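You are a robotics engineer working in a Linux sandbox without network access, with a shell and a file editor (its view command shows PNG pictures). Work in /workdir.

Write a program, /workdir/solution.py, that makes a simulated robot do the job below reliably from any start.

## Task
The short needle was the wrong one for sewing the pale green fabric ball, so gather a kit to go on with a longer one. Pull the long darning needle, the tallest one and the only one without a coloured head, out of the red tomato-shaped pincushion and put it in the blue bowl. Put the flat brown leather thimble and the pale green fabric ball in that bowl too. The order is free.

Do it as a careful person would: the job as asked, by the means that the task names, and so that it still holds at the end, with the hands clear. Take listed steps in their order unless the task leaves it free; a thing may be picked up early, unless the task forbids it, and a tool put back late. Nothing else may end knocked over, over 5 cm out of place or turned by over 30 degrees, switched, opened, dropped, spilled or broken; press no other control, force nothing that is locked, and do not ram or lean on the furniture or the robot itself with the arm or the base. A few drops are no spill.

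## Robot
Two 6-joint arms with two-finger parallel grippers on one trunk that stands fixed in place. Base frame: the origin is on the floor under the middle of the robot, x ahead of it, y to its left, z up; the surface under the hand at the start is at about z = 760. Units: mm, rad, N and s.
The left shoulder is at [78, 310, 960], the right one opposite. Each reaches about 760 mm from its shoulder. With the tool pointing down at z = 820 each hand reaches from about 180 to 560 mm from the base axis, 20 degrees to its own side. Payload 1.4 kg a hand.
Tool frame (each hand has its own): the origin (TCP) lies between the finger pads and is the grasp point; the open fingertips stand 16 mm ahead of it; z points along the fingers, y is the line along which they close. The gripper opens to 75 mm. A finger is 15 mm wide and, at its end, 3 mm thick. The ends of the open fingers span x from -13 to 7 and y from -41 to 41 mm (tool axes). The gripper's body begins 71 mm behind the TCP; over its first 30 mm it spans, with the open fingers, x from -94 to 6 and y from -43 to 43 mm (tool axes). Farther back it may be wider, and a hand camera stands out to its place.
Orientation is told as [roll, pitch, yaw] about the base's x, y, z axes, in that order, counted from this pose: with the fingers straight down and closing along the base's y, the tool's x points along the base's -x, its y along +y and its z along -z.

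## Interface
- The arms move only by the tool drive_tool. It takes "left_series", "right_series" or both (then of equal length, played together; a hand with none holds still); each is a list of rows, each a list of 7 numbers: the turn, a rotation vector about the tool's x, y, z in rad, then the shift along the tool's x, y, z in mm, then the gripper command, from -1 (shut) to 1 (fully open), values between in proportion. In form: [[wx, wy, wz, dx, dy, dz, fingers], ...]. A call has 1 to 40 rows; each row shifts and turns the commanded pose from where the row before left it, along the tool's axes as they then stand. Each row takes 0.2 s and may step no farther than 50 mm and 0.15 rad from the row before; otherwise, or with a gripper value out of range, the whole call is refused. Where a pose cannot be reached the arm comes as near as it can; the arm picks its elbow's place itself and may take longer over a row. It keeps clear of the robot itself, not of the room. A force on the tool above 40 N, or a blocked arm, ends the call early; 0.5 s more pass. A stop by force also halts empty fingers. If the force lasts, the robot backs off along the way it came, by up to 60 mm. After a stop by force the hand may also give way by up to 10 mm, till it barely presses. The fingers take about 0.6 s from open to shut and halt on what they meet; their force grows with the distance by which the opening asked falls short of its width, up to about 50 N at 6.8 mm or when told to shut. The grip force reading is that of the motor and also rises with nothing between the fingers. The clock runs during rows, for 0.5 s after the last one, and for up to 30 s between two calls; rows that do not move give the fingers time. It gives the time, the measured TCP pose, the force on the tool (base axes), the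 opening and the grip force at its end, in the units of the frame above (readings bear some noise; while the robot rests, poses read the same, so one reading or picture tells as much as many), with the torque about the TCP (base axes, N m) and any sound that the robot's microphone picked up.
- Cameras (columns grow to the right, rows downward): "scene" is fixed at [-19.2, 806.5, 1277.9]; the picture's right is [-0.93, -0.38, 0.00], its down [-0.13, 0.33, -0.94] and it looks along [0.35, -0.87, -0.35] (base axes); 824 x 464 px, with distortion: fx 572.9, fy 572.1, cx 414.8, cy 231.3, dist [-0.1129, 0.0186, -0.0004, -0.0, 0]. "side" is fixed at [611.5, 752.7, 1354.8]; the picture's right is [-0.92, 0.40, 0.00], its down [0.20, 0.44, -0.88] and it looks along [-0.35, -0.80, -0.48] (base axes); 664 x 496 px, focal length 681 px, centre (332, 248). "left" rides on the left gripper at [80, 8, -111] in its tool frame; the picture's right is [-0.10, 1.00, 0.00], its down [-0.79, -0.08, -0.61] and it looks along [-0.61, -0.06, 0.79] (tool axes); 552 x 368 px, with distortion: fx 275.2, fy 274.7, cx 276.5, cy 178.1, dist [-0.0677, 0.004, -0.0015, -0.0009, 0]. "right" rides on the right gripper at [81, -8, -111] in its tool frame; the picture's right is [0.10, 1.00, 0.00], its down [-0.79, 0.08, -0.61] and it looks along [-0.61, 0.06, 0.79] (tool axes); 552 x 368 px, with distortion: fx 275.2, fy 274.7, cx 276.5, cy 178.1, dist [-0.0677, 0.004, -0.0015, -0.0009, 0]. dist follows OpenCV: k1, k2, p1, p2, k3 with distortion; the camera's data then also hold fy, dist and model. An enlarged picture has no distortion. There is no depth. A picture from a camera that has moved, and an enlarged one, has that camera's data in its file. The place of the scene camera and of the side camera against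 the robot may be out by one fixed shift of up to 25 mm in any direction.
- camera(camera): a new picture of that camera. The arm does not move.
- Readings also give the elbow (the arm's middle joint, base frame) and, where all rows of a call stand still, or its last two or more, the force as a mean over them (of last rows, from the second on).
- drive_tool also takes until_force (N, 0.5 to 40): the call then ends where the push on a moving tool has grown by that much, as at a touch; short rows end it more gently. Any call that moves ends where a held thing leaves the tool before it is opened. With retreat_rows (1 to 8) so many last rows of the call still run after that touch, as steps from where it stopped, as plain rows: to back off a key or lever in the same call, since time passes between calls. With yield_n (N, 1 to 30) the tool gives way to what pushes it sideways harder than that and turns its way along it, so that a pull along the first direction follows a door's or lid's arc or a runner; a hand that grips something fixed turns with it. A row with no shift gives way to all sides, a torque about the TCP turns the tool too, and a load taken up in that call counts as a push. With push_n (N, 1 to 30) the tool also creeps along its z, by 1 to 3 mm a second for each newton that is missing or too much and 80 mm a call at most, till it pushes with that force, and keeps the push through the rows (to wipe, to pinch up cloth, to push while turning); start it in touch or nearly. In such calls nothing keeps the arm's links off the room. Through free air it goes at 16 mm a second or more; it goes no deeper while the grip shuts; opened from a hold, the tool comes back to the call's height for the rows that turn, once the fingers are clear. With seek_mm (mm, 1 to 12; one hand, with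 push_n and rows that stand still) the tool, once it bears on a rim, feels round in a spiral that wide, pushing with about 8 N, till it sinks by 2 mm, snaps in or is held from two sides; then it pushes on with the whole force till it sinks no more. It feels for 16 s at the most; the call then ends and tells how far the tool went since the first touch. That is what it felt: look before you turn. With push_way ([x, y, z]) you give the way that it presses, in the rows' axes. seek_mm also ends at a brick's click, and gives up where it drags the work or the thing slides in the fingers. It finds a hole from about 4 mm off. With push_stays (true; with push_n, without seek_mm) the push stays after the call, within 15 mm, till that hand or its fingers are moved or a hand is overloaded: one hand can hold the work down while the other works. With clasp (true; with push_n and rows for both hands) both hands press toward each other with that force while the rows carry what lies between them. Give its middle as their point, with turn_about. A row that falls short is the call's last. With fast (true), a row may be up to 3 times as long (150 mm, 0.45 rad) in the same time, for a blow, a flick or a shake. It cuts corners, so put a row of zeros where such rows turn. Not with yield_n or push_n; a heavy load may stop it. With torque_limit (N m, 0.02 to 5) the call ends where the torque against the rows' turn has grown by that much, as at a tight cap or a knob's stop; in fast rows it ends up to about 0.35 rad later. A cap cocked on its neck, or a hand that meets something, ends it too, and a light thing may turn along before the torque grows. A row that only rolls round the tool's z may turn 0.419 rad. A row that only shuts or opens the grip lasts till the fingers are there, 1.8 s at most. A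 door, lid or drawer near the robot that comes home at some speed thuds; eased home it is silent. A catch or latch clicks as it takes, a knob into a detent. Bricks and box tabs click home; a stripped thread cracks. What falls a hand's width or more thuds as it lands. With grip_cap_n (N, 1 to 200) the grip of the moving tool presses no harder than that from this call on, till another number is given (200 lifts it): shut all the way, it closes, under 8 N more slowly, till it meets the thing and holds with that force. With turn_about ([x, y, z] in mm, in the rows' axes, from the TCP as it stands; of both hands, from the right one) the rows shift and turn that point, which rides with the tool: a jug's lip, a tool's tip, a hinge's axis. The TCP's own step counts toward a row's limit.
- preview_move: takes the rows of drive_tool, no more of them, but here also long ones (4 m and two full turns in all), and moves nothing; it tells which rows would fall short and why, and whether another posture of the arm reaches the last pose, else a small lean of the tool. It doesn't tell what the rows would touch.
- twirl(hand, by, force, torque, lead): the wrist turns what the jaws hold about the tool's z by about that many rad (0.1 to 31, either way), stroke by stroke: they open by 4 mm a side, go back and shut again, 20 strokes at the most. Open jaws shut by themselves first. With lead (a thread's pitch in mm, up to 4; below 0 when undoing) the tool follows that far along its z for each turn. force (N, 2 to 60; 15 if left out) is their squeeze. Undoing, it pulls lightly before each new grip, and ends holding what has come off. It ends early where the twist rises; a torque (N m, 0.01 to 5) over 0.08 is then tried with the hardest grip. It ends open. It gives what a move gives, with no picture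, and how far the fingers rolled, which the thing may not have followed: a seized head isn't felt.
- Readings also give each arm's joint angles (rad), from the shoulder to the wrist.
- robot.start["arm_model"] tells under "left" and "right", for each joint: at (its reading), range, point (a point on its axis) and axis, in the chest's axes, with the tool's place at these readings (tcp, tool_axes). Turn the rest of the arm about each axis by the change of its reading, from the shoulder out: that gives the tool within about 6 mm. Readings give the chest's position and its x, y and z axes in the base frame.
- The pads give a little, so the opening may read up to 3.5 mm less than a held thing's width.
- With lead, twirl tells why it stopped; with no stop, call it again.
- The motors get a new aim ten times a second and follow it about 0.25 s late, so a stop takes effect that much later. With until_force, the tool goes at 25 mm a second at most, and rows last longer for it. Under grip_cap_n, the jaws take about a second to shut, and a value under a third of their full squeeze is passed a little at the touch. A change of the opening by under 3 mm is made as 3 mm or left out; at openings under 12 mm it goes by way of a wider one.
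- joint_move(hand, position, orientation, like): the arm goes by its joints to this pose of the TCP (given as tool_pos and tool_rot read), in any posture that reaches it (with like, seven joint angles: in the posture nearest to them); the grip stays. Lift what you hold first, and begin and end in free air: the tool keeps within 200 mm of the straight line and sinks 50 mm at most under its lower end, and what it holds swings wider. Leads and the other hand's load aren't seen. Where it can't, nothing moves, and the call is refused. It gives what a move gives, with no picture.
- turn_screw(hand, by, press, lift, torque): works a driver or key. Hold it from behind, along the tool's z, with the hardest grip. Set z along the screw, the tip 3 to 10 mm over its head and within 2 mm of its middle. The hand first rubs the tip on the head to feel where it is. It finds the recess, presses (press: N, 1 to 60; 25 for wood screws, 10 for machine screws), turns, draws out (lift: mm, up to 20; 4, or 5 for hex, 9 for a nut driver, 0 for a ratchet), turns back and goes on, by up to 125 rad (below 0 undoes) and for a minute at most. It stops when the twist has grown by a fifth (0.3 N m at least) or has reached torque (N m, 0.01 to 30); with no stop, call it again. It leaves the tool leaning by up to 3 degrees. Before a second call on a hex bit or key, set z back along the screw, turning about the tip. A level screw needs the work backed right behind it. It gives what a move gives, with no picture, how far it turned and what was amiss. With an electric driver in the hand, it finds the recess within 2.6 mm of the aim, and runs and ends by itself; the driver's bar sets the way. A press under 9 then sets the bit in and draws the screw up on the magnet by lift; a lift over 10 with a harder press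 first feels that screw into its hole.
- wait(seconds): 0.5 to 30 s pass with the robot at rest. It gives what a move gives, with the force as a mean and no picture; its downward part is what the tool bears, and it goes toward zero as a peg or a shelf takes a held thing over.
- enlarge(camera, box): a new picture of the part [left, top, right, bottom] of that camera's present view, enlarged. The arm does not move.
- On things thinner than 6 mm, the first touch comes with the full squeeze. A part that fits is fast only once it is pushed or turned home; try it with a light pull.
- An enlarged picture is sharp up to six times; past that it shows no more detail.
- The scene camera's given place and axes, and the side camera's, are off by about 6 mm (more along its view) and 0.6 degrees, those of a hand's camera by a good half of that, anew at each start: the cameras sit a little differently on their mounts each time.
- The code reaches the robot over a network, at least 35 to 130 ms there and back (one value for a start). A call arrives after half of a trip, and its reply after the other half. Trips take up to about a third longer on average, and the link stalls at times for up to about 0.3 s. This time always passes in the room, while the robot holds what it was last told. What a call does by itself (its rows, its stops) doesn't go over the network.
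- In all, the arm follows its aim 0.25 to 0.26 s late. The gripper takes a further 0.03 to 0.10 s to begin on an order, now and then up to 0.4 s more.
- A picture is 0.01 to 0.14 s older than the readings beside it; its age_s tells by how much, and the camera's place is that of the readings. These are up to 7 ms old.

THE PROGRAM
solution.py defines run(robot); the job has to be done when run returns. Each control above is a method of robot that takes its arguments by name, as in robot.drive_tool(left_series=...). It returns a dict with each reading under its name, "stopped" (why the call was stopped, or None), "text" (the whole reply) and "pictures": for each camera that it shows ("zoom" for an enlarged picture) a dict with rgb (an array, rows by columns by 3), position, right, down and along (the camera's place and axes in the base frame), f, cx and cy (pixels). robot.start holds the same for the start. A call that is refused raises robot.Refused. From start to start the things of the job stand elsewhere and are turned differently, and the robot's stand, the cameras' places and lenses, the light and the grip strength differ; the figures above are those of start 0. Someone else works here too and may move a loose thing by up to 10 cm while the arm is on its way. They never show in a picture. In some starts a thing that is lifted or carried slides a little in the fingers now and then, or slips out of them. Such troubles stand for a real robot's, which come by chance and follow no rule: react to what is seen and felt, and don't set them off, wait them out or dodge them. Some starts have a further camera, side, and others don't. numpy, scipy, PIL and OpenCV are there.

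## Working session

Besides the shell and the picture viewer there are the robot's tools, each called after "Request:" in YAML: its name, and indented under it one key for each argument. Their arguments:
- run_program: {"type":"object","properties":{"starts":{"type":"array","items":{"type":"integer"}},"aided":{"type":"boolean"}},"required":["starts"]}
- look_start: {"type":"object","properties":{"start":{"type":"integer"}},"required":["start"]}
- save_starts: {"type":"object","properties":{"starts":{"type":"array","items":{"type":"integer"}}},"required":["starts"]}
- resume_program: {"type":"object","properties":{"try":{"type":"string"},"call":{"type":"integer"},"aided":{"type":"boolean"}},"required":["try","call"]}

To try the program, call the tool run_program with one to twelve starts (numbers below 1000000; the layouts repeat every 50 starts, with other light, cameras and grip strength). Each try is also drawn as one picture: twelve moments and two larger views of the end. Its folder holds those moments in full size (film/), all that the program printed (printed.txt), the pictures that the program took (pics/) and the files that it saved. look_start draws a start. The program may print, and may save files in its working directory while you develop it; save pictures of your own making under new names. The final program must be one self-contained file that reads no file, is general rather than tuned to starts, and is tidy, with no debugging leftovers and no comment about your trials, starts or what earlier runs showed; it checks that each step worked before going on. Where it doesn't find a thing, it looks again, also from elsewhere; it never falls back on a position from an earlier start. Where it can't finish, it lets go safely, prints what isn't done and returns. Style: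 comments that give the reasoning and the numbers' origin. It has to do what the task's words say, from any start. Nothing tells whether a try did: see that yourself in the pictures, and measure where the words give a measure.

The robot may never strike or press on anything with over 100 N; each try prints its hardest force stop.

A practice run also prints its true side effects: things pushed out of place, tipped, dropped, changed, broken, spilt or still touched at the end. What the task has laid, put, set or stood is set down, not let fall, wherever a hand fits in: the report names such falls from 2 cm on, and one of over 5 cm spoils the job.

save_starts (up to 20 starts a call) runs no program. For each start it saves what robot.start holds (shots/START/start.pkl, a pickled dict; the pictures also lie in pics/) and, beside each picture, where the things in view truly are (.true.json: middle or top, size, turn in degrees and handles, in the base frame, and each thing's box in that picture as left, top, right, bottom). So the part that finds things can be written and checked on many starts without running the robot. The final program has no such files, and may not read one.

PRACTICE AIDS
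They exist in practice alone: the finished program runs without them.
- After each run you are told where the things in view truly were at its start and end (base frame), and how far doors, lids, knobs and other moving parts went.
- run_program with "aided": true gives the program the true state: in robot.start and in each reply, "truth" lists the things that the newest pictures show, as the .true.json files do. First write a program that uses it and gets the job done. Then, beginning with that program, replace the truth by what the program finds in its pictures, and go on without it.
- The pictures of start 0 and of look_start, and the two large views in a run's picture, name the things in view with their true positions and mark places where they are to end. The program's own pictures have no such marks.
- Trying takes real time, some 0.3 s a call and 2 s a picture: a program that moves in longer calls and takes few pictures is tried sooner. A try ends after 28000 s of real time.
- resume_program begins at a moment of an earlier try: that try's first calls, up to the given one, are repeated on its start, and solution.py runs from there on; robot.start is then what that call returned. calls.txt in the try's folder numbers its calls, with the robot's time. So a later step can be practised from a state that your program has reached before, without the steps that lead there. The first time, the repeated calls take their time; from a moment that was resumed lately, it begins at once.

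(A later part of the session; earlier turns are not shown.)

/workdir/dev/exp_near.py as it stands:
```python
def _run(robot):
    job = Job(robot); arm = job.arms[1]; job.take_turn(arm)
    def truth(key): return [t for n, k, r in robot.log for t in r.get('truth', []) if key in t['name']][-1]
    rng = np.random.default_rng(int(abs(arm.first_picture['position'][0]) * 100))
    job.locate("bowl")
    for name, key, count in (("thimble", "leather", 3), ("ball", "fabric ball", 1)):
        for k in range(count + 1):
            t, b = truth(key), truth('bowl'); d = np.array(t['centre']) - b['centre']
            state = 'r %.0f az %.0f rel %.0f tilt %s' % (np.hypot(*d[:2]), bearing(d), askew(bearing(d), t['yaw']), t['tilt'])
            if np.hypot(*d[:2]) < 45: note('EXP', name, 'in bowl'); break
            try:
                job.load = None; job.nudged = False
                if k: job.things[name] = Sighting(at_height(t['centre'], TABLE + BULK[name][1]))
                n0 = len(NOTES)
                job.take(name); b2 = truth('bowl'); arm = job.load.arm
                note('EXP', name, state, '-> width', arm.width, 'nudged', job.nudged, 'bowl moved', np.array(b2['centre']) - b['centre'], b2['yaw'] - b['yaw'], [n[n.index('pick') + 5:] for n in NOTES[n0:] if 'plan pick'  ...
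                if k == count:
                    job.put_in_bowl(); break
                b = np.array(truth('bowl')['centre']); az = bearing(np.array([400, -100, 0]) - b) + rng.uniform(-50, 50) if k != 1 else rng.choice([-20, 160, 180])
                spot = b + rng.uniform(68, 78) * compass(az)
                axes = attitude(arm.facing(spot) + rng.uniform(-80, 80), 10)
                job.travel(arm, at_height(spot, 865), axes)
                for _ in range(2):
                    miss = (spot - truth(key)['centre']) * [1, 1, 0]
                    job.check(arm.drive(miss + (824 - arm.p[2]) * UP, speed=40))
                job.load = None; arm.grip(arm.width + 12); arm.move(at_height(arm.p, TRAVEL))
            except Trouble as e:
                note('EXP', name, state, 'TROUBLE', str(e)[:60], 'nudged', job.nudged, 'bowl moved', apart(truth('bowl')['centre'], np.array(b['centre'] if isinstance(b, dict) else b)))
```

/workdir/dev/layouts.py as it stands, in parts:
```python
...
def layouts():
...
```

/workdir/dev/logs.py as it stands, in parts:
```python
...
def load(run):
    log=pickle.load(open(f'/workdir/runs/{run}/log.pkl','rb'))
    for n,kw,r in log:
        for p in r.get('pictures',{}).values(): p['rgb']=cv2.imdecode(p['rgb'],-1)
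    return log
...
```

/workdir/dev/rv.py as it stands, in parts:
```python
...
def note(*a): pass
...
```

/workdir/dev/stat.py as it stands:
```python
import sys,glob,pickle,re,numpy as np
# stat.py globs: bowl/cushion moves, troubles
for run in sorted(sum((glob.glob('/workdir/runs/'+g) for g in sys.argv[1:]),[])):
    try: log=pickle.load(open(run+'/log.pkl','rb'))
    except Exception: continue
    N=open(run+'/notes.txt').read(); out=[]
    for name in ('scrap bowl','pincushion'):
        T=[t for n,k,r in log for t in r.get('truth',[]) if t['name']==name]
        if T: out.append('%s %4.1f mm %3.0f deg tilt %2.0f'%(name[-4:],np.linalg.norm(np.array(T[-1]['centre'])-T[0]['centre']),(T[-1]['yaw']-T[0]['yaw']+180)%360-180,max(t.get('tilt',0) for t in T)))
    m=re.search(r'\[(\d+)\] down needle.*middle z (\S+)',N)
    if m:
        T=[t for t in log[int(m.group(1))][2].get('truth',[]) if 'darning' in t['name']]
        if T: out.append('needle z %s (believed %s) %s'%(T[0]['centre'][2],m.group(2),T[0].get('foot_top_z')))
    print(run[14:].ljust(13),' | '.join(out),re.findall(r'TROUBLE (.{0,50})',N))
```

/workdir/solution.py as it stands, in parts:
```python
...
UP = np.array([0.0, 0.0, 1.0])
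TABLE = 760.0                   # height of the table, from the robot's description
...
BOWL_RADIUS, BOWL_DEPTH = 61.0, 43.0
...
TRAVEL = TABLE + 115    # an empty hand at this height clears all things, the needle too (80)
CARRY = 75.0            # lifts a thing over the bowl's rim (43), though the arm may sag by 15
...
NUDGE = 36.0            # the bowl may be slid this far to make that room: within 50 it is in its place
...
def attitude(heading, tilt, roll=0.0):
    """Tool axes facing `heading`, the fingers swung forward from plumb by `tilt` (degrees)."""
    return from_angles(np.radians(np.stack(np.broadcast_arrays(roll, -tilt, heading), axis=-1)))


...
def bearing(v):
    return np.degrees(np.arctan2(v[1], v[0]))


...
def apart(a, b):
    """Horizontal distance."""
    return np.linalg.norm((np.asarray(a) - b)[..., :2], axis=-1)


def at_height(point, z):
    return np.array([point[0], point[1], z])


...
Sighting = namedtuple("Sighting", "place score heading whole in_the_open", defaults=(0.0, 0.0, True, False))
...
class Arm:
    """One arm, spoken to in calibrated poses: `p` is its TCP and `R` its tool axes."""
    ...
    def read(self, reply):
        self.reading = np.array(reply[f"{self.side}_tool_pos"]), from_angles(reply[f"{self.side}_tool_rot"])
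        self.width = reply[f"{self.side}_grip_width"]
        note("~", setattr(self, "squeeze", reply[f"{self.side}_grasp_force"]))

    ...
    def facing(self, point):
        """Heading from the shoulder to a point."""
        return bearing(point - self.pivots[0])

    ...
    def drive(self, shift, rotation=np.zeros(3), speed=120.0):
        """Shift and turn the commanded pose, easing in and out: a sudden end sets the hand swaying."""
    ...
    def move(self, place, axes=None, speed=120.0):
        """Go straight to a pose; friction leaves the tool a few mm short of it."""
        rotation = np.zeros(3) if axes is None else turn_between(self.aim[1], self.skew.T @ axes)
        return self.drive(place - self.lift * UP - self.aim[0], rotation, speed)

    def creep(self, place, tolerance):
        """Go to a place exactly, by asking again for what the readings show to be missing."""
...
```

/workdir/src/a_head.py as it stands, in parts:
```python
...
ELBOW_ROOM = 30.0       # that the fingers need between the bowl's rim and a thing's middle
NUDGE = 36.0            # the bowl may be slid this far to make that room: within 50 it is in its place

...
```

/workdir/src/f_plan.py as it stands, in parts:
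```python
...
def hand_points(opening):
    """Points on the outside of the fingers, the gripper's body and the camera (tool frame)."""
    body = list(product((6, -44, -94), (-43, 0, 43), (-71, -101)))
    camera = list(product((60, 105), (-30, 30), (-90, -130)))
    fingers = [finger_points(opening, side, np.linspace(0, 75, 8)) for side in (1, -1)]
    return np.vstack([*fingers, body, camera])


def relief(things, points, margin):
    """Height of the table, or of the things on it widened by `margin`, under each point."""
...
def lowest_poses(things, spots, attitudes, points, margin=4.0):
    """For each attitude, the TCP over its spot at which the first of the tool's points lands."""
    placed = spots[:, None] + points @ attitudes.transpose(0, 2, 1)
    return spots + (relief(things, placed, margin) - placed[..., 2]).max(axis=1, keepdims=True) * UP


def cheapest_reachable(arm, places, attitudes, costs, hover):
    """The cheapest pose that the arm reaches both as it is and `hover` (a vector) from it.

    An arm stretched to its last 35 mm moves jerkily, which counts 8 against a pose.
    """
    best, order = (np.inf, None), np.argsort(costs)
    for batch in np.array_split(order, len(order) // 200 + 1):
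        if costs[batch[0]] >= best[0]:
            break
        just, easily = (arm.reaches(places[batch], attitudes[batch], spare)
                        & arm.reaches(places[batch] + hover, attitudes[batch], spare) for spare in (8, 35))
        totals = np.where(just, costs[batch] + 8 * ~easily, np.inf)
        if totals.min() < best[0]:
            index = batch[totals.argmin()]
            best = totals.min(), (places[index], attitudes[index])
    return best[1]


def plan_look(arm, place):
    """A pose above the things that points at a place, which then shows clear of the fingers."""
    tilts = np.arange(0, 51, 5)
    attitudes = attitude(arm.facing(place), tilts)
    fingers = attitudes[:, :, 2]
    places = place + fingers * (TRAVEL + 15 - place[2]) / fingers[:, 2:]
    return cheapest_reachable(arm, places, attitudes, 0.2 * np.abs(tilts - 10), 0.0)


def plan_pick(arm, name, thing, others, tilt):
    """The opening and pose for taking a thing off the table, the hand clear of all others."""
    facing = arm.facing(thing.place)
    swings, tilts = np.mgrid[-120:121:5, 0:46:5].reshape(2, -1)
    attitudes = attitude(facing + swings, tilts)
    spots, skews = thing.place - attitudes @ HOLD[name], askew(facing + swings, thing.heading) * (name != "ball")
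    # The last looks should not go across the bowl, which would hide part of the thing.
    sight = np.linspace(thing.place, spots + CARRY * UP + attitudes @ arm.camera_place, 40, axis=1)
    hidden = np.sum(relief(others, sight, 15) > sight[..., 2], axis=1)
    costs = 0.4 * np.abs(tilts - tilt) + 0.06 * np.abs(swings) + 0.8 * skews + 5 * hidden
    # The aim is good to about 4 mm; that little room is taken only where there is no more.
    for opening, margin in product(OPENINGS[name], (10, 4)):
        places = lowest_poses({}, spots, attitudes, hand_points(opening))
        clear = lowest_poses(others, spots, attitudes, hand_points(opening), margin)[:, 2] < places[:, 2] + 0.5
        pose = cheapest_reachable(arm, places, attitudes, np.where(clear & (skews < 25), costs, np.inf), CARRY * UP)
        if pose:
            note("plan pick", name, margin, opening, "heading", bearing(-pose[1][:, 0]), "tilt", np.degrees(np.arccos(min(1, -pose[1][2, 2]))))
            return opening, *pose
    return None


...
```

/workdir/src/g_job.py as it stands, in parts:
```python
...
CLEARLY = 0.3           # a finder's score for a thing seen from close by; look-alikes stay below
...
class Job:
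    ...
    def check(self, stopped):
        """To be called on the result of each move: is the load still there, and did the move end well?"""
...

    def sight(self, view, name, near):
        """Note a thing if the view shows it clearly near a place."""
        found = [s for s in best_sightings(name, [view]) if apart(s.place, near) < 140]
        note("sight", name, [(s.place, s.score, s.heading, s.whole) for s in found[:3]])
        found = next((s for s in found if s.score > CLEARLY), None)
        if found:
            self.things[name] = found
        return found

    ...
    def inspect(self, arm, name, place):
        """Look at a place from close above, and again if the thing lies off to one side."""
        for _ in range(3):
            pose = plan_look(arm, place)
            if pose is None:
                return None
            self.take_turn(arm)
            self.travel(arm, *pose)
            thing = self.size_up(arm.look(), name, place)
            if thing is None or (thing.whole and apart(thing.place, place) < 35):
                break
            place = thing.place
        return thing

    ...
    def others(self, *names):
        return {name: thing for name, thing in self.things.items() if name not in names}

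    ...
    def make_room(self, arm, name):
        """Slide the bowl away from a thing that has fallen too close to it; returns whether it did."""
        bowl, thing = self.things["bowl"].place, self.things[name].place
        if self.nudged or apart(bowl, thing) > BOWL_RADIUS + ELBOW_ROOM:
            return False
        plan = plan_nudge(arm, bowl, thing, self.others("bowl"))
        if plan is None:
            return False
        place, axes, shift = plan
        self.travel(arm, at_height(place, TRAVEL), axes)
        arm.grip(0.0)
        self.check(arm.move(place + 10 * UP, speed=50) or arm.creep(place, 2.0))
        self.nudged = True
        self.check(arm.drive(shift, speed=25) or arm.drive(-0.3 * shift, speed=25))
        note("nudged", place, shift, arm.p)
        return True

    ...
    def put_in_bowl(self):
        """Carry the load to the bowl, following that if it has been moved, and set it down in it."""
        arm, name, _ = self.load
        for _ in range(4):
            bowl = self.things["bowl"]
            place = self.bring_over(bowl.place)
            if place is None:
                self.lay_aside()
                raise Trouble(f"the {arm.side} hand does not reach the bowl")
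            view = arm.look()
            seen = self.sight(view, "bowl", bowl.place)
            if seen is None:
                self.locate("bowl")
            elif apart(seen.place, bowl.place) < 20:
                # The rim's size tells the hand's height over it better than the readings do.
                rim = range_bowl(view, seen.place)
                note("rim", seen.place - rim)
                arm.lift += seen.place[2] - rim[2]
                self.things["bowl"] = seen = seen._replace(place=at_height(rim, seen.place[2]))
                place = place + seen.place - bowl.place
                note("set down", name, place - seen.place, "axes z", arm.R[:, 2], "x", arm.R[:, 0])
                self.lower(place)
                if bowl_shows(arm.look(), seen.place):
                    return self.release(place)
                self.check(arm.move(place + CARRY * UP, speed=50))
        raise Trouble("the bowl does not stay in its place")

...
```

```bash
cd /workdir && python3 - <<'E'
def sub(p,old,new):
    s=open(p).read(); assert s.count(old)==1,(p,old,s.count(old)); open(p,'w').write(s.replace(old,new))
p='src/f_plan.py'
sub(p,'''def cheapest_reachable(''','''def hiding(arm, things, spot, places, attitudes):
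    """How much of the things, above all the bowl, stands between a spot and the camera in each pose."""
    sight = np.linspace(spot, places + attitudes @ arm.camera_place, 40, axis=1)
    return np.sum(relief(things, sight, 15) > sight[..., 2], axis=1)


def cheapest_reachable(''')
sub(p,'''def plan_look(arm, place):
    """A pose above the things that points at a place, which then shows clear of the fingers."""
    tilts = np.arange(0, 51, 5)
    attitudes = attitude(arm.facing(place), tilts)
    fingers = attitudes[:, :, 2]
    places = place + fingers * (TRAVEL + 15 - place[2]) / fingers[:, 2:]
    return cheapest_reachable(arm, places, attitudes, 0.2 * np.abs(tilts - 10), 0.0)
''','''def plan_look(arm, spot, others):
    """A pose above the things that points at a spot, which then shows clear of the fingers."""
    swings, tilts = np.mgrid[-90:91:30, 0:51:5].reshape(2, -1)
    attitudes = attitude(arm.facing(spot) + swings, tilts)
    fingers = attitudes[:, :, 2]
    places = spot + fingers * (TRAVEL + 15 - spot[2]) / fingers[:, 2:]
    costs = 0.2 * np.abs(tilts - 10) + 0.06 * np.abs(swings) + 5 * hiding(arm, others, spot, places, attitudes)
    return cheapest_reachable(arm, places, attitudes, costs, 0.0)
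''')
sub(p,'''    # The last looks should not go across the bowl, which would hide part of the thing.
    sight = np.linspace(thing.place, spots + CARRY * UP + attitudes @ arm.camera_place, 40, axis=1)
    hidden = np.sum(relief(others, sight, 15) > sight[..., 2], axis=1)
''','''    hidden = hiding(arm, others, thing.place, spots + CARRY * UP, attitudes)
''')
sub(p,'''        if lowest_poses(others, place[None], axes[None], hand_points(0.0))[0, 2] < place[2] \\
                and relief(others, bowl + NUDGE * way, BOWL_RADIUS) == TABLE:
''','''        now, then = relief(others, np.array([bowl, bowl + NUDGE * way]), BOWL_RADIUS)
        if then <= now and lowest_poses(others, place[None], axes[None], hand_points(0.0))[0, 2] < place[2]:
''')
p='src/g_job.py'
sub(p,'pose = plan_look(arm, place)','pose = plan_look(arm, place, self.others(name))')
sub(p,'''    def sight(self, view, name, near):
        """Note a thing if the view shows it clearly near a place."""''','''    def sight(self, view, name, near, trust=0):
        """Note a thing if the view shows it clearly near a place, or faintly within `trust` of it."""''')
sub(p,'''next((s for s in found if s.score > CLEARLY), None)''','''next((s for s in found if s.score > CLEARLY * (0.5 if apart(s.place, near) < trust else 1)), None)''')
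sub(p,'''seen = self.sight(view, "bowl", bowl.place)''','''seen = self.sight(view, "bowl", bowl.place, trust=12)       # the rim may be seen very flat''')
sub(p,'''        self.check(arm.drive(shift, speed=25) or arm.drive(-0.3 * shift, speed=25))
        note("nudged", place, shift, arm.p)
''','''        self.check(arm.drive(shift, speed=25) or arm.creep(place + shift, 3.0))
        note("nudged", place, shift, arm.p)
        self.check(arm.move(place + shift / 2 + 10 * UP, speed=30))
''')
E
python3 - <<'E'
s=open('/workdir/dev/exp_near.py').read()
s=s.replace("rng.choice([-20, 160, 180])","rng.choice([-30, -120])").replace('("thimble", "leather", 3), ("ball", "fabric ball", 1)','("thimble", "leather", 2), ("ball", "fabric ball", 1)')
open('/workdir/dev/exp_near.py','w').write(s)
E
dev/build.sh dev && cat dev/exp_near.py >> solution.py
cat > dev/t_look.py <<'E'
from rv import *
import rv, types
from layouts import layouts
log=load('032_start72'); robot=types.SimpleNamespace(start=log[0][2])
arms=[Arm(robot,'left'),Arm(robot,'right')]
for s,T in sorted(layouts().items()):
    S=lambda n,z=None: Sighting(at_height(T[n]['centre'],z or T[n]['centre'][2])*1.0,1,T[n]['yaw'])
    things={'bowl':S('scrap bowl',803),'thimble':S('leather thimble'),'ball':S('fabric ball'),'pincushion':S('pincushion')}
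    out=[]
    for name in things:
        th=things[name]; arm=min(arms,key=lambda a:max(apart(p,a.pivots[0]) for p in (th.place,things['bowl'].place)))
        p=plan_look(arm,th.place,{k:v for k,v in things.items() if k!=name})
        out.append('%s %s sw %3.0f t %2.0f'%(name[:4],arm.side[0],(bearing(-p[1][:,0])-arm.facing(th.place)+180)%360-180,np.degrees(np.arccos(min(1,-p[1][2,2])))))
    print(s,' | '.join(out))
E
cd dev && python3 t_look.py
```

```text
1490 solution.py
0 bowl r sw   0 t 10 | thim r sw   0 t 10 | ball r sw   0 t 10 | pinc l sw   0 t 10
1 bowl l sw   0 t 10 | thim r sw   0 t 10 | ball r sw   0 t 10 | pinc l sw   0 t 15
2 bowl l sw   0 t 10 | thim r sw   0 t 10 | ball r sw   0 t 10 | pinc l sw   0 t 15
3 bowl l sw   0 t 10 | thim r sw   0 t 10 | ball r sw   0 t 10 | pinc l sw   0 t 20
4 bowl r sw   0 t 20 | thim r sw   0 t 15 | ball r sw   0 t 10 | pinc l sw   0 t 20
5 bowl l sw   0 t 10 | thim r sw   0 t 20 | ball r sw   0 t 10 | pinc l sw   0 t 20
6 bowl l sw   0 t 10 | thim r sw   0 t 10 | ball r sw   0 t 10 | pinc l sw   0 t 10
7 bowl r sw   0 t 10 | thim r sw   0 t 10 | ball r sw   0 t 10 | pinc l sw   0 t 15
8 bowl l sw   0 t 10 | thim r sw   0 t 10 | ball r sw   0 t 10 | pinc l sw   0 t 10
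9 bowl l sw   0 t 10 | thim r sw   0 t 10 | ball r sw   0 t 10 | pinc l sw   0 t 10
10 bowl r sw   0 t 10 | thim r sw   0 t 15 | ball r sw   0 t 10 | pinc l sw   0 t 20
11 bowl l sw   0 t 10 | thim r sw   0 t 10 | ball r sw   0 t 10 | pinc l sw   0 t 20
12 bowl l sw   0 t 25 | thim r sw   0 t 10 | ball r sw   0 t 10 | pinc l sw   0 t 20
13 bowl l sw   0 t 10 | thim r sw   0 t 10 | ball r sw   0 t 10 | pinc l sw   0 t 10
14 bowl r sw   0 t 10 | thim r sw   0 t 10 | ball r sw   0 t 10 | pinc l sw   0 t 15
15 bowl r sw   0 t 10 | thim r sw   0 t 10 | ball r sw   0 t 10 | pinc l sw   0 t 20
16 bowl l sw   0 t 15 | thim r sw   0 t 10 | ball r sw   0 t 10 | pinc l sw   0 t 10
17 bowl r sw   0 t 10 | thim r sw   0 t 10 | ball r sw   0 t 10 | pinc l sw   0 t 10
18 bowl l sw   0 t 10 | thim r sw   0 t 10 | ball l sw   0 t 10 | pinc l sw   0 t 10
19 bowl r sw   0 t 10 | thim r sw   0 t 10 | ball r sw   0 t 10 | pinc l sw   0 t 10
20 bowl l sw   0 t 10 | thim r sw   0 t 10 | ball r sw   0 t 10 | pinc l sw   0 t 10
21 bowl r sw   0 t 10 | thim r sw   0 t 10 | ball r sw   0 t 10 | pinc l sw   0 t 15
22 bowl r sw   0 t 15 | thim r sw   0 t 10 | ball r sw   0 t 10 | pinc l sw   0 t 20
23 bowl l sw   0 t 10 | thim r sw   0 t 10 | ball r sw   0 t 10 | pinc l sw   0 t 10
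24 bowl r sw   0 t 10 | thim r sw   0 t 10 | ball r sw   0 t 10 | pinc l sw   0 t 10
25 bowl l sw   0 t 10 | thim r sw   0 t 10 | ball r sw   0 t 10 | pinc l sw   0 t 10
26 bowl l sw   0 t 20 | thim r sw   0 t 20 | ball l sw   0 t 20 | pinc l sw   0 t 15
27 bowl l sw   0 t 10 | thim r sw   0 t 10 | ball l sw   0 t 10 | pinc l sw   0 t 10
28 bowl r sw   0 t 10 | thim r sw   0 t 10 | ball r sw   0 t 10 | pinc l sw   0 t 15
29 bowl l sw   0 t 10 | thim r sw   0 t 10 | ball l sw   0 t 10 | pinc l sw   0 t 10
```

Request:
run_program:
  starts: [69,79,68,77]
  aided: true

```text
start 69: the program ran to its end; ended at 325 s after 212 calls; force stops 0; side effects: scrap bowl was pushed out of place; picture: runs/037_start69/film.png
truly, at the start (base frame, mm): scrap bowl middle [437.0, -16.0, 782.0], turned 157.0 degrees; leather thimble middle [368.0, -225.0, 766.0], turned 113.0 degrees; fabric ball middle [380.0, -130.0, 775.0], turned -90.0 degrees; pot of finished beads middle [630.0, 465.0, 790.0], turned 10.0 degrees; finished fabric bead middle [630.0, 436.0, 777.0], turned -90.0 degrees; finished fabric bead middle [630.0, 465.0, 777.0], turned -90.0 degrees; finished fabric bead middle [630.0, 493.0, 777.0], turned -90.0 degrees; pincushion middle [520.0, 150.0, 782.0], turned 90.0 degrees; finished fabric bead middle [655.0, 451.0, 777.0], turned -90.0 degrees; finished fabric bead middle [655.0, 479.0, 777.0], turned -90.0 degrees; bail of the pot of finished beads middle [680.0, 474.0, 822.0], turned to -0.0 degrees (shut 0.0, open 165.0)
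truly, at the end (base frame, mm): long darning needle middle [533.0, 169.0, 811.0], turned -124.0 degrees; scrap bowl middle [484.0, 57.0, 782.0], turned 162.0 degrees; leather thimble middle [496.0, 58.0, 773.0], turned -52.0 degrees; fabric ball middle [473.0, 48.0, 783.0], turned -79.0 degrees; threaded needle middle [471.0, 42.0, 788.0], turned 93.0 degrees; glass-headed pin middle [516.0, 127.0, 802.0], turned 81.0 degrees; glass-headed pin middle [534.0, 135.0, 804.0], turned 133.0 degrees; pincushion middle [520.0, 150.0, 782.0], turned 90.0 degrees; stray fabric scrap middle [684.0, -9.0, 766.0], its own corners [[678.0, 5.0, 766.0], [677.0, -17.0, 766.0], [689.0, -18.0, 766.0], [690.0, -7.0, 766.0]], 100% lying open; frosted craft mat middle [735.0, 100.0, 765.0], turned -90.0 degrees; fabric scrap middle [731.0, -69.0, 766.0], its own corners [[727.0, -68.0, 766.0], [727.0, -72.0, 766.0], [736.0, -69.0, 766.0], [732.0, -65.0, 766.0]], 100% lying open; fabric scrap middle [730.0, -76.0, 766.0], its own corners [[727.0, -71.0, 766.0], [725.0, -81.0, 766.0], [732.0, -84.0, 766.0], [735.0, -70.0, 767.0]], 100% lying open; fabric scrap middle [738.0, -64.0, 766.0], its own corners [[735.0, -60.0, 766.0], [735.0, -69.0, 766.0], [740.0, -68.0, 766.0], [742.0, -59.0, 766.0]], 100% lying open; stray fabric scrap middle [760.0, 76.0, 766.0], its own corners [[749.0, 81.0, 766.0], [746.0, 75.0, 766.0], [778.0, 70.0, 766.0], [767.0, 80.0, 766.0]], 100% lying open; fabric scrap middle [752.0, -37.0, 766.0], its own corners [[749.0, -30.0, 766.0], [748.0, -42.0, 766.0], [758.0, -40.0, 766.0], [758.0, -40.0, 766.0]], 100% lying open; fabric scrap middle [748.0, -58.0, 766.0], its own corners [[743.0, -57.0, 766.0], [743.0, -62.0, 766.0], [753.0, -62.0, 766.0], [752.0, -52.0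, 766.0]], 100% lying open
truly, parts that move: bail of the pot of finished beads turns from 0 (shut) to 165 (open) degrees: -0 at the start, -0 to -0 on the way, -0 at the end; sewing box lid turns from 0 (shut) to 93 (open) degrees: -0 at the start, -0 to -0 on the way, -0 at the end

start 79: the program ran to its end; ended at 398 s after 249 calls; force stops 0; side effects: scrap bowl was pushed out of place; leather thimble was let fall 3 cm into its place; picture: runs/037_start79/film.png
truly, at the start (base frame, mm): scrap bowl middle [308.0, 113.0, 782.0], turned 14.0 degrees; leather thimble middle [404.0, -118.0, 766.0], turned -40.0 degrees; fabric ball middle [330.0, -80.0, 775.0], turned -90.0 degrees; pot of finished beads middle [580.0, 515.0, 790.0], turned 10.0 degrees; finished fabric bead middle [580.0, 486.0, 777.0], turned -90.0 degrees; finished fabric bead middle [580.0, 515.0, 777.0], turned -90.0 degrees; finished fabric bead middle [580.0, 543.0, 777.0], turned -90.0 degrees; pincushion middle [470.0, 200.0, 782.0], turned 90.0 degrees; finished fabric bead middle [605.0, 501.0, 777.0], turned -90.0 degrees; finished fabric bead middle [605.0, 529.0, 777.0], turned -90.0 degrees; bail of the pot of finished beads middle [630.0, 524.0, 822.0], turned to -0.0 degrees (shut 0.0, open 165.0)
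truly, at the end (base frame, mm): long darning needle middle [483.0, 219.0, 811.0], turned -124.0 degrees; scrap bowl middle [273.0, 172.0, 782.0], turned 10.0 degrees; leather thimble middle [365.0, 121.0, 766.0], turned -28.0 degrees; fabric ball middle [272.0, 174.0, 784.0], turned 138.0 degrees; threaded needle middle [274.0, 180.0, 792.0], turned -55.0 degrees; glass-headed pin middle [448.0, 209.0, 802.0], turned -21.0 degrees; glass-headed pin middle [452.0, 190.0, 804.0], turned 30.0 degrees; glass-headed pin middle [466.0, 177.0, 802.0], turned 81.0 degrees; glass-headed pin middle [464.0, 219.0, 804.0], turned -73.0 degrees; pincushion middle [470.0, 200.0, 782.0], turned 90.0 degrees; glass-headed pin middle [484.0, 185.0, 804.0], turned 133.0 degrees; glass-headed pin middle [493.0, 202.0, 802.0], turned -176.0 degrees; stray fabric scrap middle [634.0, 41.0, 766.0], its own corners [[628.0, 55.0, 766.0], [627.0, 33.0, 766.0], [639.0, 32.0, 766.0], [640.0, 43.0, 766.0]], 100% lying open; second drawer of the notions chest middle [682.0, -410.0, 889.0], slid to 0.0 (shut 0.0, open 140.0); frosted craft mat middle [685.0, 150.0, 765.0], turned -90.0 degrees; third drawer of the notions chest middle [682.0, -410.0, 833.0], slid to 0.0 (shut 0.0, open 140.0)
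truly, parts that move: bail of the pot of finished beads turns from 0 (shut) to 165 (open) degrees: -0 at the start, -0 to -0 on the way, -0 at the end; sewing box lid turns from 0 (shut) to 93 (open) degrees: -0 at the start, -0 to -0 on the way, -0 at the end; top drawer of the notions chest slides from 0 (shut) to 140 (open) mm: 0 at the start, 0 to 0 on the way, 0 at the end; second drawer of the notions chest slides from 0 (shut) to 140 (open) mm: 0 at the start, 0 to 0 on the way, 0 at the end; lid of the recipe box turns from 0 (shut) to 110 (open) degrees: -0 at the start, -0 to -0 on the way, -0 at the end; third drawer of the notions chest slides from 0 (shut) to 140 (open) mm: 0 at the start, 0 to 0 on the way, 0 at the end; bottom drawer of the notions chest slides from 0 (shut) to 140 (open) mm: 0 at the start, 0 to 0 on the way, 0 at the end

start 68: the program ran to its end; ended at 277 s after 185 calls; force stops 0; side effects: leather thimble was let fall 4 cm into its place; picture: runs/037_start68/film.png
truly, at the start (base frame, mm): scrap bowl middle [327.0, 133.0, 782.0], turned -2.0 degrees; leather thimble middle [430.0, -155.0, 766.0], turned -93.0 degrees; fabric ball middle [330.0, -80.0, 775.0], turned -90.0 degrees; finished fabric bead middle [555.0, 501.0, 777.0], turned -90.0 degrees; finished fabric bead middle [555.0, 529.0, 777.0], turned -90.0 degrees; pot of finished beads middle [580.0, 515.0, 790.0], turned 10.0 degrees; finished fabric bead middle [580.0, 486.0, 777.0], turned -90.0 degrees; finished fabric bead middle [580.0, 515.0, 777.0], turned -90.0 degrees; pincushion middle [470.0, 200.0, 782.0], turned 90.0 degrees; finished fabric bead middle [580.0, 543.0, 777.0], turned -90.0 degrees; finished fabric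 bead middle [605.0, 501.0, 777.0], turned -90.0 degrees; finished fabric bead middle [605.0, 529.0, 777.0], turned -90.0 degrees; bail of the pot of finished beads middle [630.0, 524.0, 822.0], turned to -0.0 degrees (shut 0.0, open 165.0); stray fabric scrap middle [634.0, 41.0, 766.0], its own corners [[628.0, 55.0, 766.0], [627.0, 33.0, 766.0], [639.0, 32.0, 766.0], [640.0, 43.0, 766.0]], 100% lying open; sewing box lid middle [642.0, -231.0, 813.0], turned to -0.0 degrees (shut 0.0, open 93.0)
truly, at the end (base frame, mm): long darning needle middle [483.0, 219.0, 811.0], turned -124.0 degrees; scrap bowl middle [294.0, 152.0, 782.0], turned -8.0 degrees; leather thimble middle [318.0, 163.0, 776.0], turned 111.0 degrees; fabric ball middle [278.0, 163.0, 782.0], turned 51.0 degrees; threaded needle middle [284.0, 171.0, 775.0], turned -122.0 degrees; glass-headed pin middle [452.0, 190.0, 804.0], turned 30.0 degrees; glass-headed pin middle [448.0, 209.0, 802.0], turned -21.0 degrees; glass-headed pin middle [466.0, 177.0, 802.0], turned 81.0 degrees; glass-headed pin middle [464.0, 219.0, 804.0], turned -73.0 degrees; pincushion middle [470.0, 200.0, 782.0], turned 90.0 degrees; glass-headed pin middle [484.0, 185.0, 804.0], turned 133.0 degrees; glass-headed pin middle [493.0, 202.0, 802.0], turned -176.0 degrees; stray fabric scrap middle [634.0, 41.0, 766.0], its own corners [[628.0, 55.0, 766.0], [627.0, 33.0, 766.0], [639.0, 32.0, 766.0], [640.0, 43.0, 766.0]], 100% lying open; thread spool middle [568.0, -590.0, 797.0], turned -90.0 degrees; frosted craft mat middle [685.0, 150.0, 765.0], turned -90.0 degrees; top drawer of the notions chest middle [681.0, -410.0, 945.0], slid to 0.0 (shut 0.0, open 140.0)
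truly, parts that move: bail of the pot of finished beads turns from 0 (shut) to 165 (open) degrees: -0 at the start, -0 to -0 on the way, -0 at the end; sewing box lid turns from 0 (shut) to 93 (open) degrees: -0 at the start, -0 to -0 on the way, -0 at the end; top drawer of the notions chest slides from 0 (shut) to 140 (open) mm: 0 at the start, 0 to 0 on the way, 0 at the end; lid of the recipe box turns from 0 (shut) to 110 (open) degrees: -0 at the start, -0 to -0 on the way, -0 at the end; second drawer of the notions chest slides from 0 (shut) to 140 (open) mm: 0 at the start, 0 to 0 on the way, 0 at the end; third drawer of the notions chest slides from 0 (shut) to 140 (open) mm: 0 at the start, 0 to 0 on the way, 0 at the end; bail of the small aluminium pot turns from 0 (shut) to 165 (open) degrees: -0 at the start, -0 to -0 on the way, -0 at the end

start 77: the program ran to its end; ended at 365 s after 231 calls; force stops 0; side effects: scrap bowl was pushed out of place; picture: runs/037_start77/film.png
truly, at the start (base frame, mm): scrap bowl middle [424.0, 50.0, 782.0], turned 26.0 degrees; leather thimble middle [433.0, -84.0, 766.0], turned -78.0 degrees; fabric ball middle [330.0, -80.0, 775.0], turned -90.0 degrees; pot of finished beads middle [580.0, 515.0, 790.0], turned 10.0 degrees; finished fabric bead middle [580.0, 486.0, 777.0], turned -90.0 degrees; finished fabric bead middle [580.0, 515.0, 777.0], turned -90.0 degrees; finished fabric bead middle [580.0, 543.0, 777.0], turned -90.0 degrees; pincushion middle [470.0, 200.0, 782.0], turned 90.0 degrees; finished fabric bead middle [605.0, 501.0, 777.0], turned -90.0 degrees; finished fabric bead middle [605.0, 529.0, 777.0], turned -90.0 degrees; bail of the pot of finished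 beads middle [630.0, 524.0, 822.0], turned to -0.0 degrees (shut 0.0, open 165.0); sewing box lid middle [642.0, -231.0, 813.0], turned to -0.0 degrees (shut 0.0, open 93.0)
truly, at the end (base frame, mm): scrap bowl middle [306.0, 140.0, 782.0], turned 28.0 degrees; leather thimble middle [294.0, 141.0, 771.0], turned 91.0 degrees; fabric ball middle [319.0, 137.0, 784.0], turned -27.0 degrees; glass-headed pin middle [452.0, 190.0, 804.0], turned 30.0 degrees; glass-headed pin middle [448.0, 209.0, 802.0], turned -21.0 degrees; glass-headed pin middle [466.0, 177.0, 802.0], turned 81.0 degrees; glass-headed pin middle [484.0, 185.0, 804.0], turned 133.0 degrees; pincushion middle [470.0, 200.0, 782.0], turned 90.0 degrees; glass-headed pin middle [493.0, 202.0, 802.0], turned -176.0 degrees; stray fabric scrap middle [634.0, 41.0, 766.0], its own corners [[628.0, 55.0, 766.0], [627.0, 33.0, 766.0], [639.0, 32.0, 766.0], [640.0, 43.0, 766.0]], 100% lying open; frosted craft mat middle [685.0, 150.0, 765.0], turned -90.0 degrees; stray fabric scrap middle [710.0, 126.0, 766.0], its own corners [[699.0, 131.0, 766.0], [696.0, 125.0, 766.0], [728.0, 120.0, 766.0], [717.0, 130.0, 766.0]], 100% lying open; top drawer of the notions chest middle [682.0, -410.0, 945.0], slid to 0.0 (shut 0.0, open 140.0); second drawer of the notions chest middle [682.0, -410.0, 889.0], slid to 0.0 (shut 0.0, open 140.0); lid of the recipe box middle [697.0, -396.0, 1001.0], turned to -0.0 degrees (shut 0.0, open 110.0); flat box for recipe sheets middle [698.0, -396.0, 994.0], turned -90.0 degrees
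truly, parts that move: bail of the pot of finished beads turns from 0 (shut) to 165 (open) degrees: -0 at the start, -0 to -0 on the way, -0 at the end; sewing box lid turns from 0 (shut) to 93 (open) degrees: -0 at the start, -0 to -0 on the way, -0 at the end; top drawer of the notions chest slides from 0 (shut) to 140 (open) mm: 0 at the start, 0 to 0 on the way, 0 at the end; lid of the recipe box turns from 0 (shut) to 110 (open) degrees: -0 at the start, -0 to -0 on the way, -0 at the end; second drawer of the notions chest slides from 0 (shut) to 140 (open) mm: 0 at the start, 0 to 0 on the way, 0 at the end; third drawer of the notions chest slides from 0 (shut) to 140 (open) mm: 0 at the start, 0 to 0 on the way, 0 at the end
```

```bash
cd /workdir && for d in runs/037_*; do echo $d; grep -hE 'EXP|nudged' $d/notes.txt | cut -c1-200; done; python3 dev/stat.py '037*'
```

```text
runs/037_start68
[46] EXP thimble r 306 az -70 rel 23 tilt 0 -> width 19.10 nudged False bowl moved [0. 0. 0.] 0.00 thimble 10 46.00 heading 87.21 tilt 0.00
[76] EXP thimble r 106 az -81 rel 17 tilt 169 -> width 18.70 nudged False bowl moved [0. 0. 0.] 0.00 thimble 10 46.00 heading -94.50 tilt 20.00
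[78] EXP thimble r 106 az -81 rel 17 tilt 169 TROUBLE the thimble is not in the fingers nudged False bowl moved 0.00
[102] EXP thimble r 105 az -112 rel 42 tilt 0 -> width 18.70 nudged False bowl moved [0. 0. 0.] 0.00 thimble 10 46.00 heading -70.38 tilt 10.00
[106] EXP thimble r 105 az -112 rel 42 tilt 0 TROUBLE the thimble is not in the fingers nudged False bowl moved 0.00
[129] EXP ball r 214 az -89 rel 1 tilt 0 -> width 24.90 nudged False bowl moved [0. 0. 0.] 0.00 ball 10 54.00 heading -55.08 tilt 20.00
[145] nudged [396.4  99.6 803. ] [-44.   19.3   0. ] [353.5 118.  804.3]
[171] EXP ball r 93 az -43 rel 76 tilt 150 -> width 23.30 nudged True bowl moved [-35.  16.   0.] -2.00 ball 10 54.00 heading -60.38 tilt 10.00
runs/037_start69
[36] EXP thimble r 220 az -108 rel 41 tilt 0 -> width 18.90 nudged False bowl moved [0. 0. 0.] 0.00 thimble 10 46.00 heading -66.39 tilt 0.00
[51] nudged [358.3 -53.6 803. ] [43.5 20.3  0. ] [401.9 -32.4 802.5]
[76] EXP thimble r 61 az -150 rel 78 tilt 0 -> width 18.60 nudged True bowl moved [35. 17.  0.] 2.00 thimble 10 46.00 heading 84.02 tilt 45.00
[91] nudged [417.4 -70.  803. ] [25.3 40.8  0. ] [443.4 -28.4 803.6]
[115] EXP thimble r 80 az -122 rel 7 tilt 0 -> width 18.60 nudged True bowl moved [19. 28.  0.] -3.00 thimble 10 46.00 heading 52.33 tilt 0.00
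[158] EXP ball r 195 az -125 rel 35 tilt 0 -> width 25.00 nudged False bowl moved [0. 0. 0.] 0.00 ball 10 54.00 heading -53.24 tilt 30.00
[177] nudged [500.7 -54.8 803. ] [-11.6  46.6   0. ] [490.9  -7.9 805.1]
[202] EXP ball r 78 az -97 rel 32 tilt 0 -> width 24.30 nudged True bowl moved [-7. 27.  0.] 5.00 ball 10 54.00 heading 56.02 tilt 20.00
runs/037_start77
[49] EXP thimble r 134 az -86 rel 8 tilt 0 -> width 18.90 nudged False bowl moved [0. 0. 0.] 0.00 thimble 10 46.00 heading 101.47 tilt 0.00
[64] nudged [370.3   7.3 803. ] [32.9 34.9  0. ] [402.4  40.4 801.4]
[88] EXP thimble r 90 az -134 rel 73 tilt 169 -> width 18.20 nudged True bowl moved [-64.  37.   0.] 6.00 thimble 10 46.00 heading -29.41 tilt 5.00
[103] nudged [398.6  33.6 803. ] [-26.4  40.1   0. ] [371.4  74.9 801.5]
[145] EXP thimble r 72 az -42 rel 69 tilt 169 -> width 18.50 nudged True bowl moved [-20.  38.   0.] -4.00 thimble 10 46.00 heading -110.29 tilt 0.00
[178] EXP ball r 205 az -93 rel 3 tilt 0 -> width 23.80 nudged False bowl moved [0. 0. 0.] 0.00 ball 10 54.00 heading -52.53 tilt 20.00
[193] nudged [405.7  91.9 803. ] [-41.9  23.5   0. ] [364.6 114.8 802.7]
[221] EXP ball r 83 az -50 rel 50 tilt 35 -> width 23.40 nudged True bowl moved [-33.  20.   0.] 0.00 ball 10 54.00 heading -35.22 tilt 20.00
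runs/037_start79
[49] EXP thimble r 250 az -67 rel 27 tilt 0 -> width 18.60 nudged False bowl moved [0. 0. 0.] 0.00 thimble 10 46.00 heading -42.68 tilt 0.00
[65] nudged [324.4  46.  803. ] [-10.7  46.8   0. ] [315.5  92.  803.7]
[89] EXP thimble r 78 az -79 rel 62 tilt 0 -> width 18.60 nudged True bowl moved [-8. 39.  0.] -2.00 thimble 10 46.00 heading 41.33 tilt 0.00
[171] EXP thimble r 77 az -28 rel 8 tilt 60 TROUBLE the thimble is nowhere to be seen nudged False bowl moved 0.00
[193] EXP ball r 234 az -83 rel 7 tilt 0 -> width 23.60 nudged False bowl moved [0. 0. 0.] 0.00 ball 10 54.00 heading -53.29 tilt 20.00
[214] nudged [362.5 119.1 803. ] [-40.9  25.2   0. ] [326.6 141.5 806.2]
[239] EXP ball r 70 az -53 rel 75 tilt 49 -> width 23.60 nudged True bowl moved [-26.  18.   0.] -2.00 ball 4 46.00 heading 50.16 tilt 20.00
037_start68   bowl 38.1 mm  -6 deg tilt  0 | hion  0.0 mm   0 deg tilt  0 ['the thimble is not in the fingers nudged False bow', 'the thimble is not in the fingers nudged False bow']
037_start69   bowl 86.8 mm   5 deg tilt 14 | hion  0.0 mm   0 deg tilt  0 []
037_start77   bowl 148.4 mm   2 deg tilt  0 | hion  0.0 mm   0 deg tilt  0 []
037_start79   bowl 68.6 mm  -4 deg tilt  3 | hion  0.0 mm   0 deg tilt  0 ['the thimble is nowhere to be seen nudged False bow']
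```

```bash
cd /workdir && python3 - <<'E'
import pickle,numpy as np
for run in ('037_start69','037_start79','037_start77'):
  log=pickle.load(open(f'runs/{run}/log.pkl','rb')); last=None
  for i,(n,k,r) in enumerate(log):
    t=[t for t in r.get('truth',[]) if 'bowl' in t['name']]
    if t and n=='drive_tool':
        s=(t[0]['centre'],t[0]['tilt'])
        if s!=last: print(run,i,r.get('left_tool_pos') if 'left_series' in k else r.get('right_tool_pos'),s)
        last=s
E
grep -E '^\[(11[5-9]|12[0-9])\]' runs/037_start69/notes.txt | cut -c1-200
```

```text
037_start69 1 [271.4, 401.5, 990.3] ([437.0, -16.0, 782.0], 0)
037_start69 50 [393.8, -35.9, 800.8] ([464.0, -3.0, 782.0], 0)
037_start69 51 [401.9, -32.4, 802.6] ([472.0, 1.0, 782.0], 0)
037_start69 79 [433.4, -65.0, 832.9] ([471.0, 0.0, 783.0], 3)
037_start69 80 [428.7, -69.6, 826.8] ([468.0, -5.0, 789.0], 14)
037_start69 81 [431.8, -67.3, 820.9] ([472.0, 1.0, 782.0], 0)
037_start69 90 [439.7, -37.3, 804.2] ([487.0, 22.0, 782.0], 0)
037_start69 91 [443.4, -28.4, 805.4] ([491.0, 29.0, 782.0], 0)
037_start69 124 [501.2, 23.0, 790.6] ([491.0, 29.0, 782.0], 1)
037_start69 125 [500.4, 22.6, 856.0] ([491.0, 30.0, 782.0], 0)
037_start69 176 [495.0, -18.9, 807.6] ([488.0, 46.0, 782.0], 0)
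037_start69 177 [490.9, -7.9, 808.2] ([484.0, 57.0, 782.0], 0)
037_start79 1 [271.2, 401.9, 990.4] ([308.0, 113.0, 782.0], 0)
037_start79 64 [320.4, 82.0, 799.4] ([303.0, 141.0, 782.0], 0)
037_start79 65 [315.5, 92.0, 800.4] ([301.0, 151.0, 782.0], 0)
037_start79 66 [319.2, 70.4, 810.3] ([300.0, 152.0, 782.0], 0)
037_start79 198 [323.4, 98.2, 821.8] ([300.0, 153.0, 782.0], 1)
037_start79 199 [321.9, 100.5, 868.4] ([299.0, 154.0, 782.0], 0)
037_start79 210 [332.5, 137.9, 807.1] ([278.0, 168.0, 782.0], 0)
037_start79 211 [328.7, 141.1, 806.3] ([274.0, 170.0, 782.0], 0)
037_start79 212 [327.2, 141.3, 806.1] ([274.0, 171.0, 782.0], 0)
037_start79 213 [328.6, 140.2, 803.9] ([275.0, 170.0, 783.0], 3)
037_start79 214 [326.6, 141.5, 805.1] ([274.0, 171.0, 782.0], 0)
037_start79 215 [341.1, 132.8, 813.7] ([273.0, 172.0, 782.0], 0)
037_start77 1 [271.3, 402.0, 989.4] ([424.0, 50.0, 782.0], 0)
037_start77 60 [367.7, 6.2, 867.2] ([372.0, 78.0, 782.0], 0)
037_start77 61 [368.3, 6.9, 867.1] ([361.0, 83.0, 782.0], 0)
037_start77 64 [402.4, 40.4, 799.3] ([361.0, 87.0, 782.0], 0)
037_start77 65 [384.9, 27.2, 804.0] ([360.0, 87.0, 782.0], 0)
037_start77 102 [377.9, 64.3, 802.4] ([345.0, 114.0, 782.0], 0)
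037_start77 103 [371.4, 74.9, 804.4] ([340.0, 124.0, 782.0], 0)
037_start77 104 [384.5, 53.7, 819.1] ([340.0, 125.0, 782.0], 0)
037_start77 192 [375.6, 110.0, 801.3] ([318.0, 138.0, 782.0], 0)
037_start77 193 [364.6, 114.8, 802.6] ([308.0, 144.0, 782.0], 0)
037_start77 194 [385.2, 104.0, 815.1] ([307.0, 145.0, 782.0], 0)
037_start77 230 [321.5, 143.7, 789.5] ([306.0, 140.0, 782.0], 0)
[115] EXP thimble r 80 az -122 rel 7 tilt 0 -> width 18.60 nudged True bowl moved [19. 28.  0.] -3.00 thimble 10 46.00 heading 52.33 tilt 0.00
[118] sight bowl (([489.7  28.2 803. ] 0.73 0.00 True))
[118] rim [-0.3  1.3 -2.1]
[118] set down thimble [  9.8  -4.5 -15.2] axes z [ 0.3  0.  -0.9] x [ 0.6 -0.8  0.2]
[122] bowl shows 101 0.86
[123] down thimble [ 0.4  0.3 -0.4] middle z 775.81 18.60 18.30
```

```bash
cd /workdir && sed -i 's/^NUDGE = 36.0 /NUDGE = 32.0 /' src/a_head.py && dev/build.sh dev
```

```text
1490 solution.py
```

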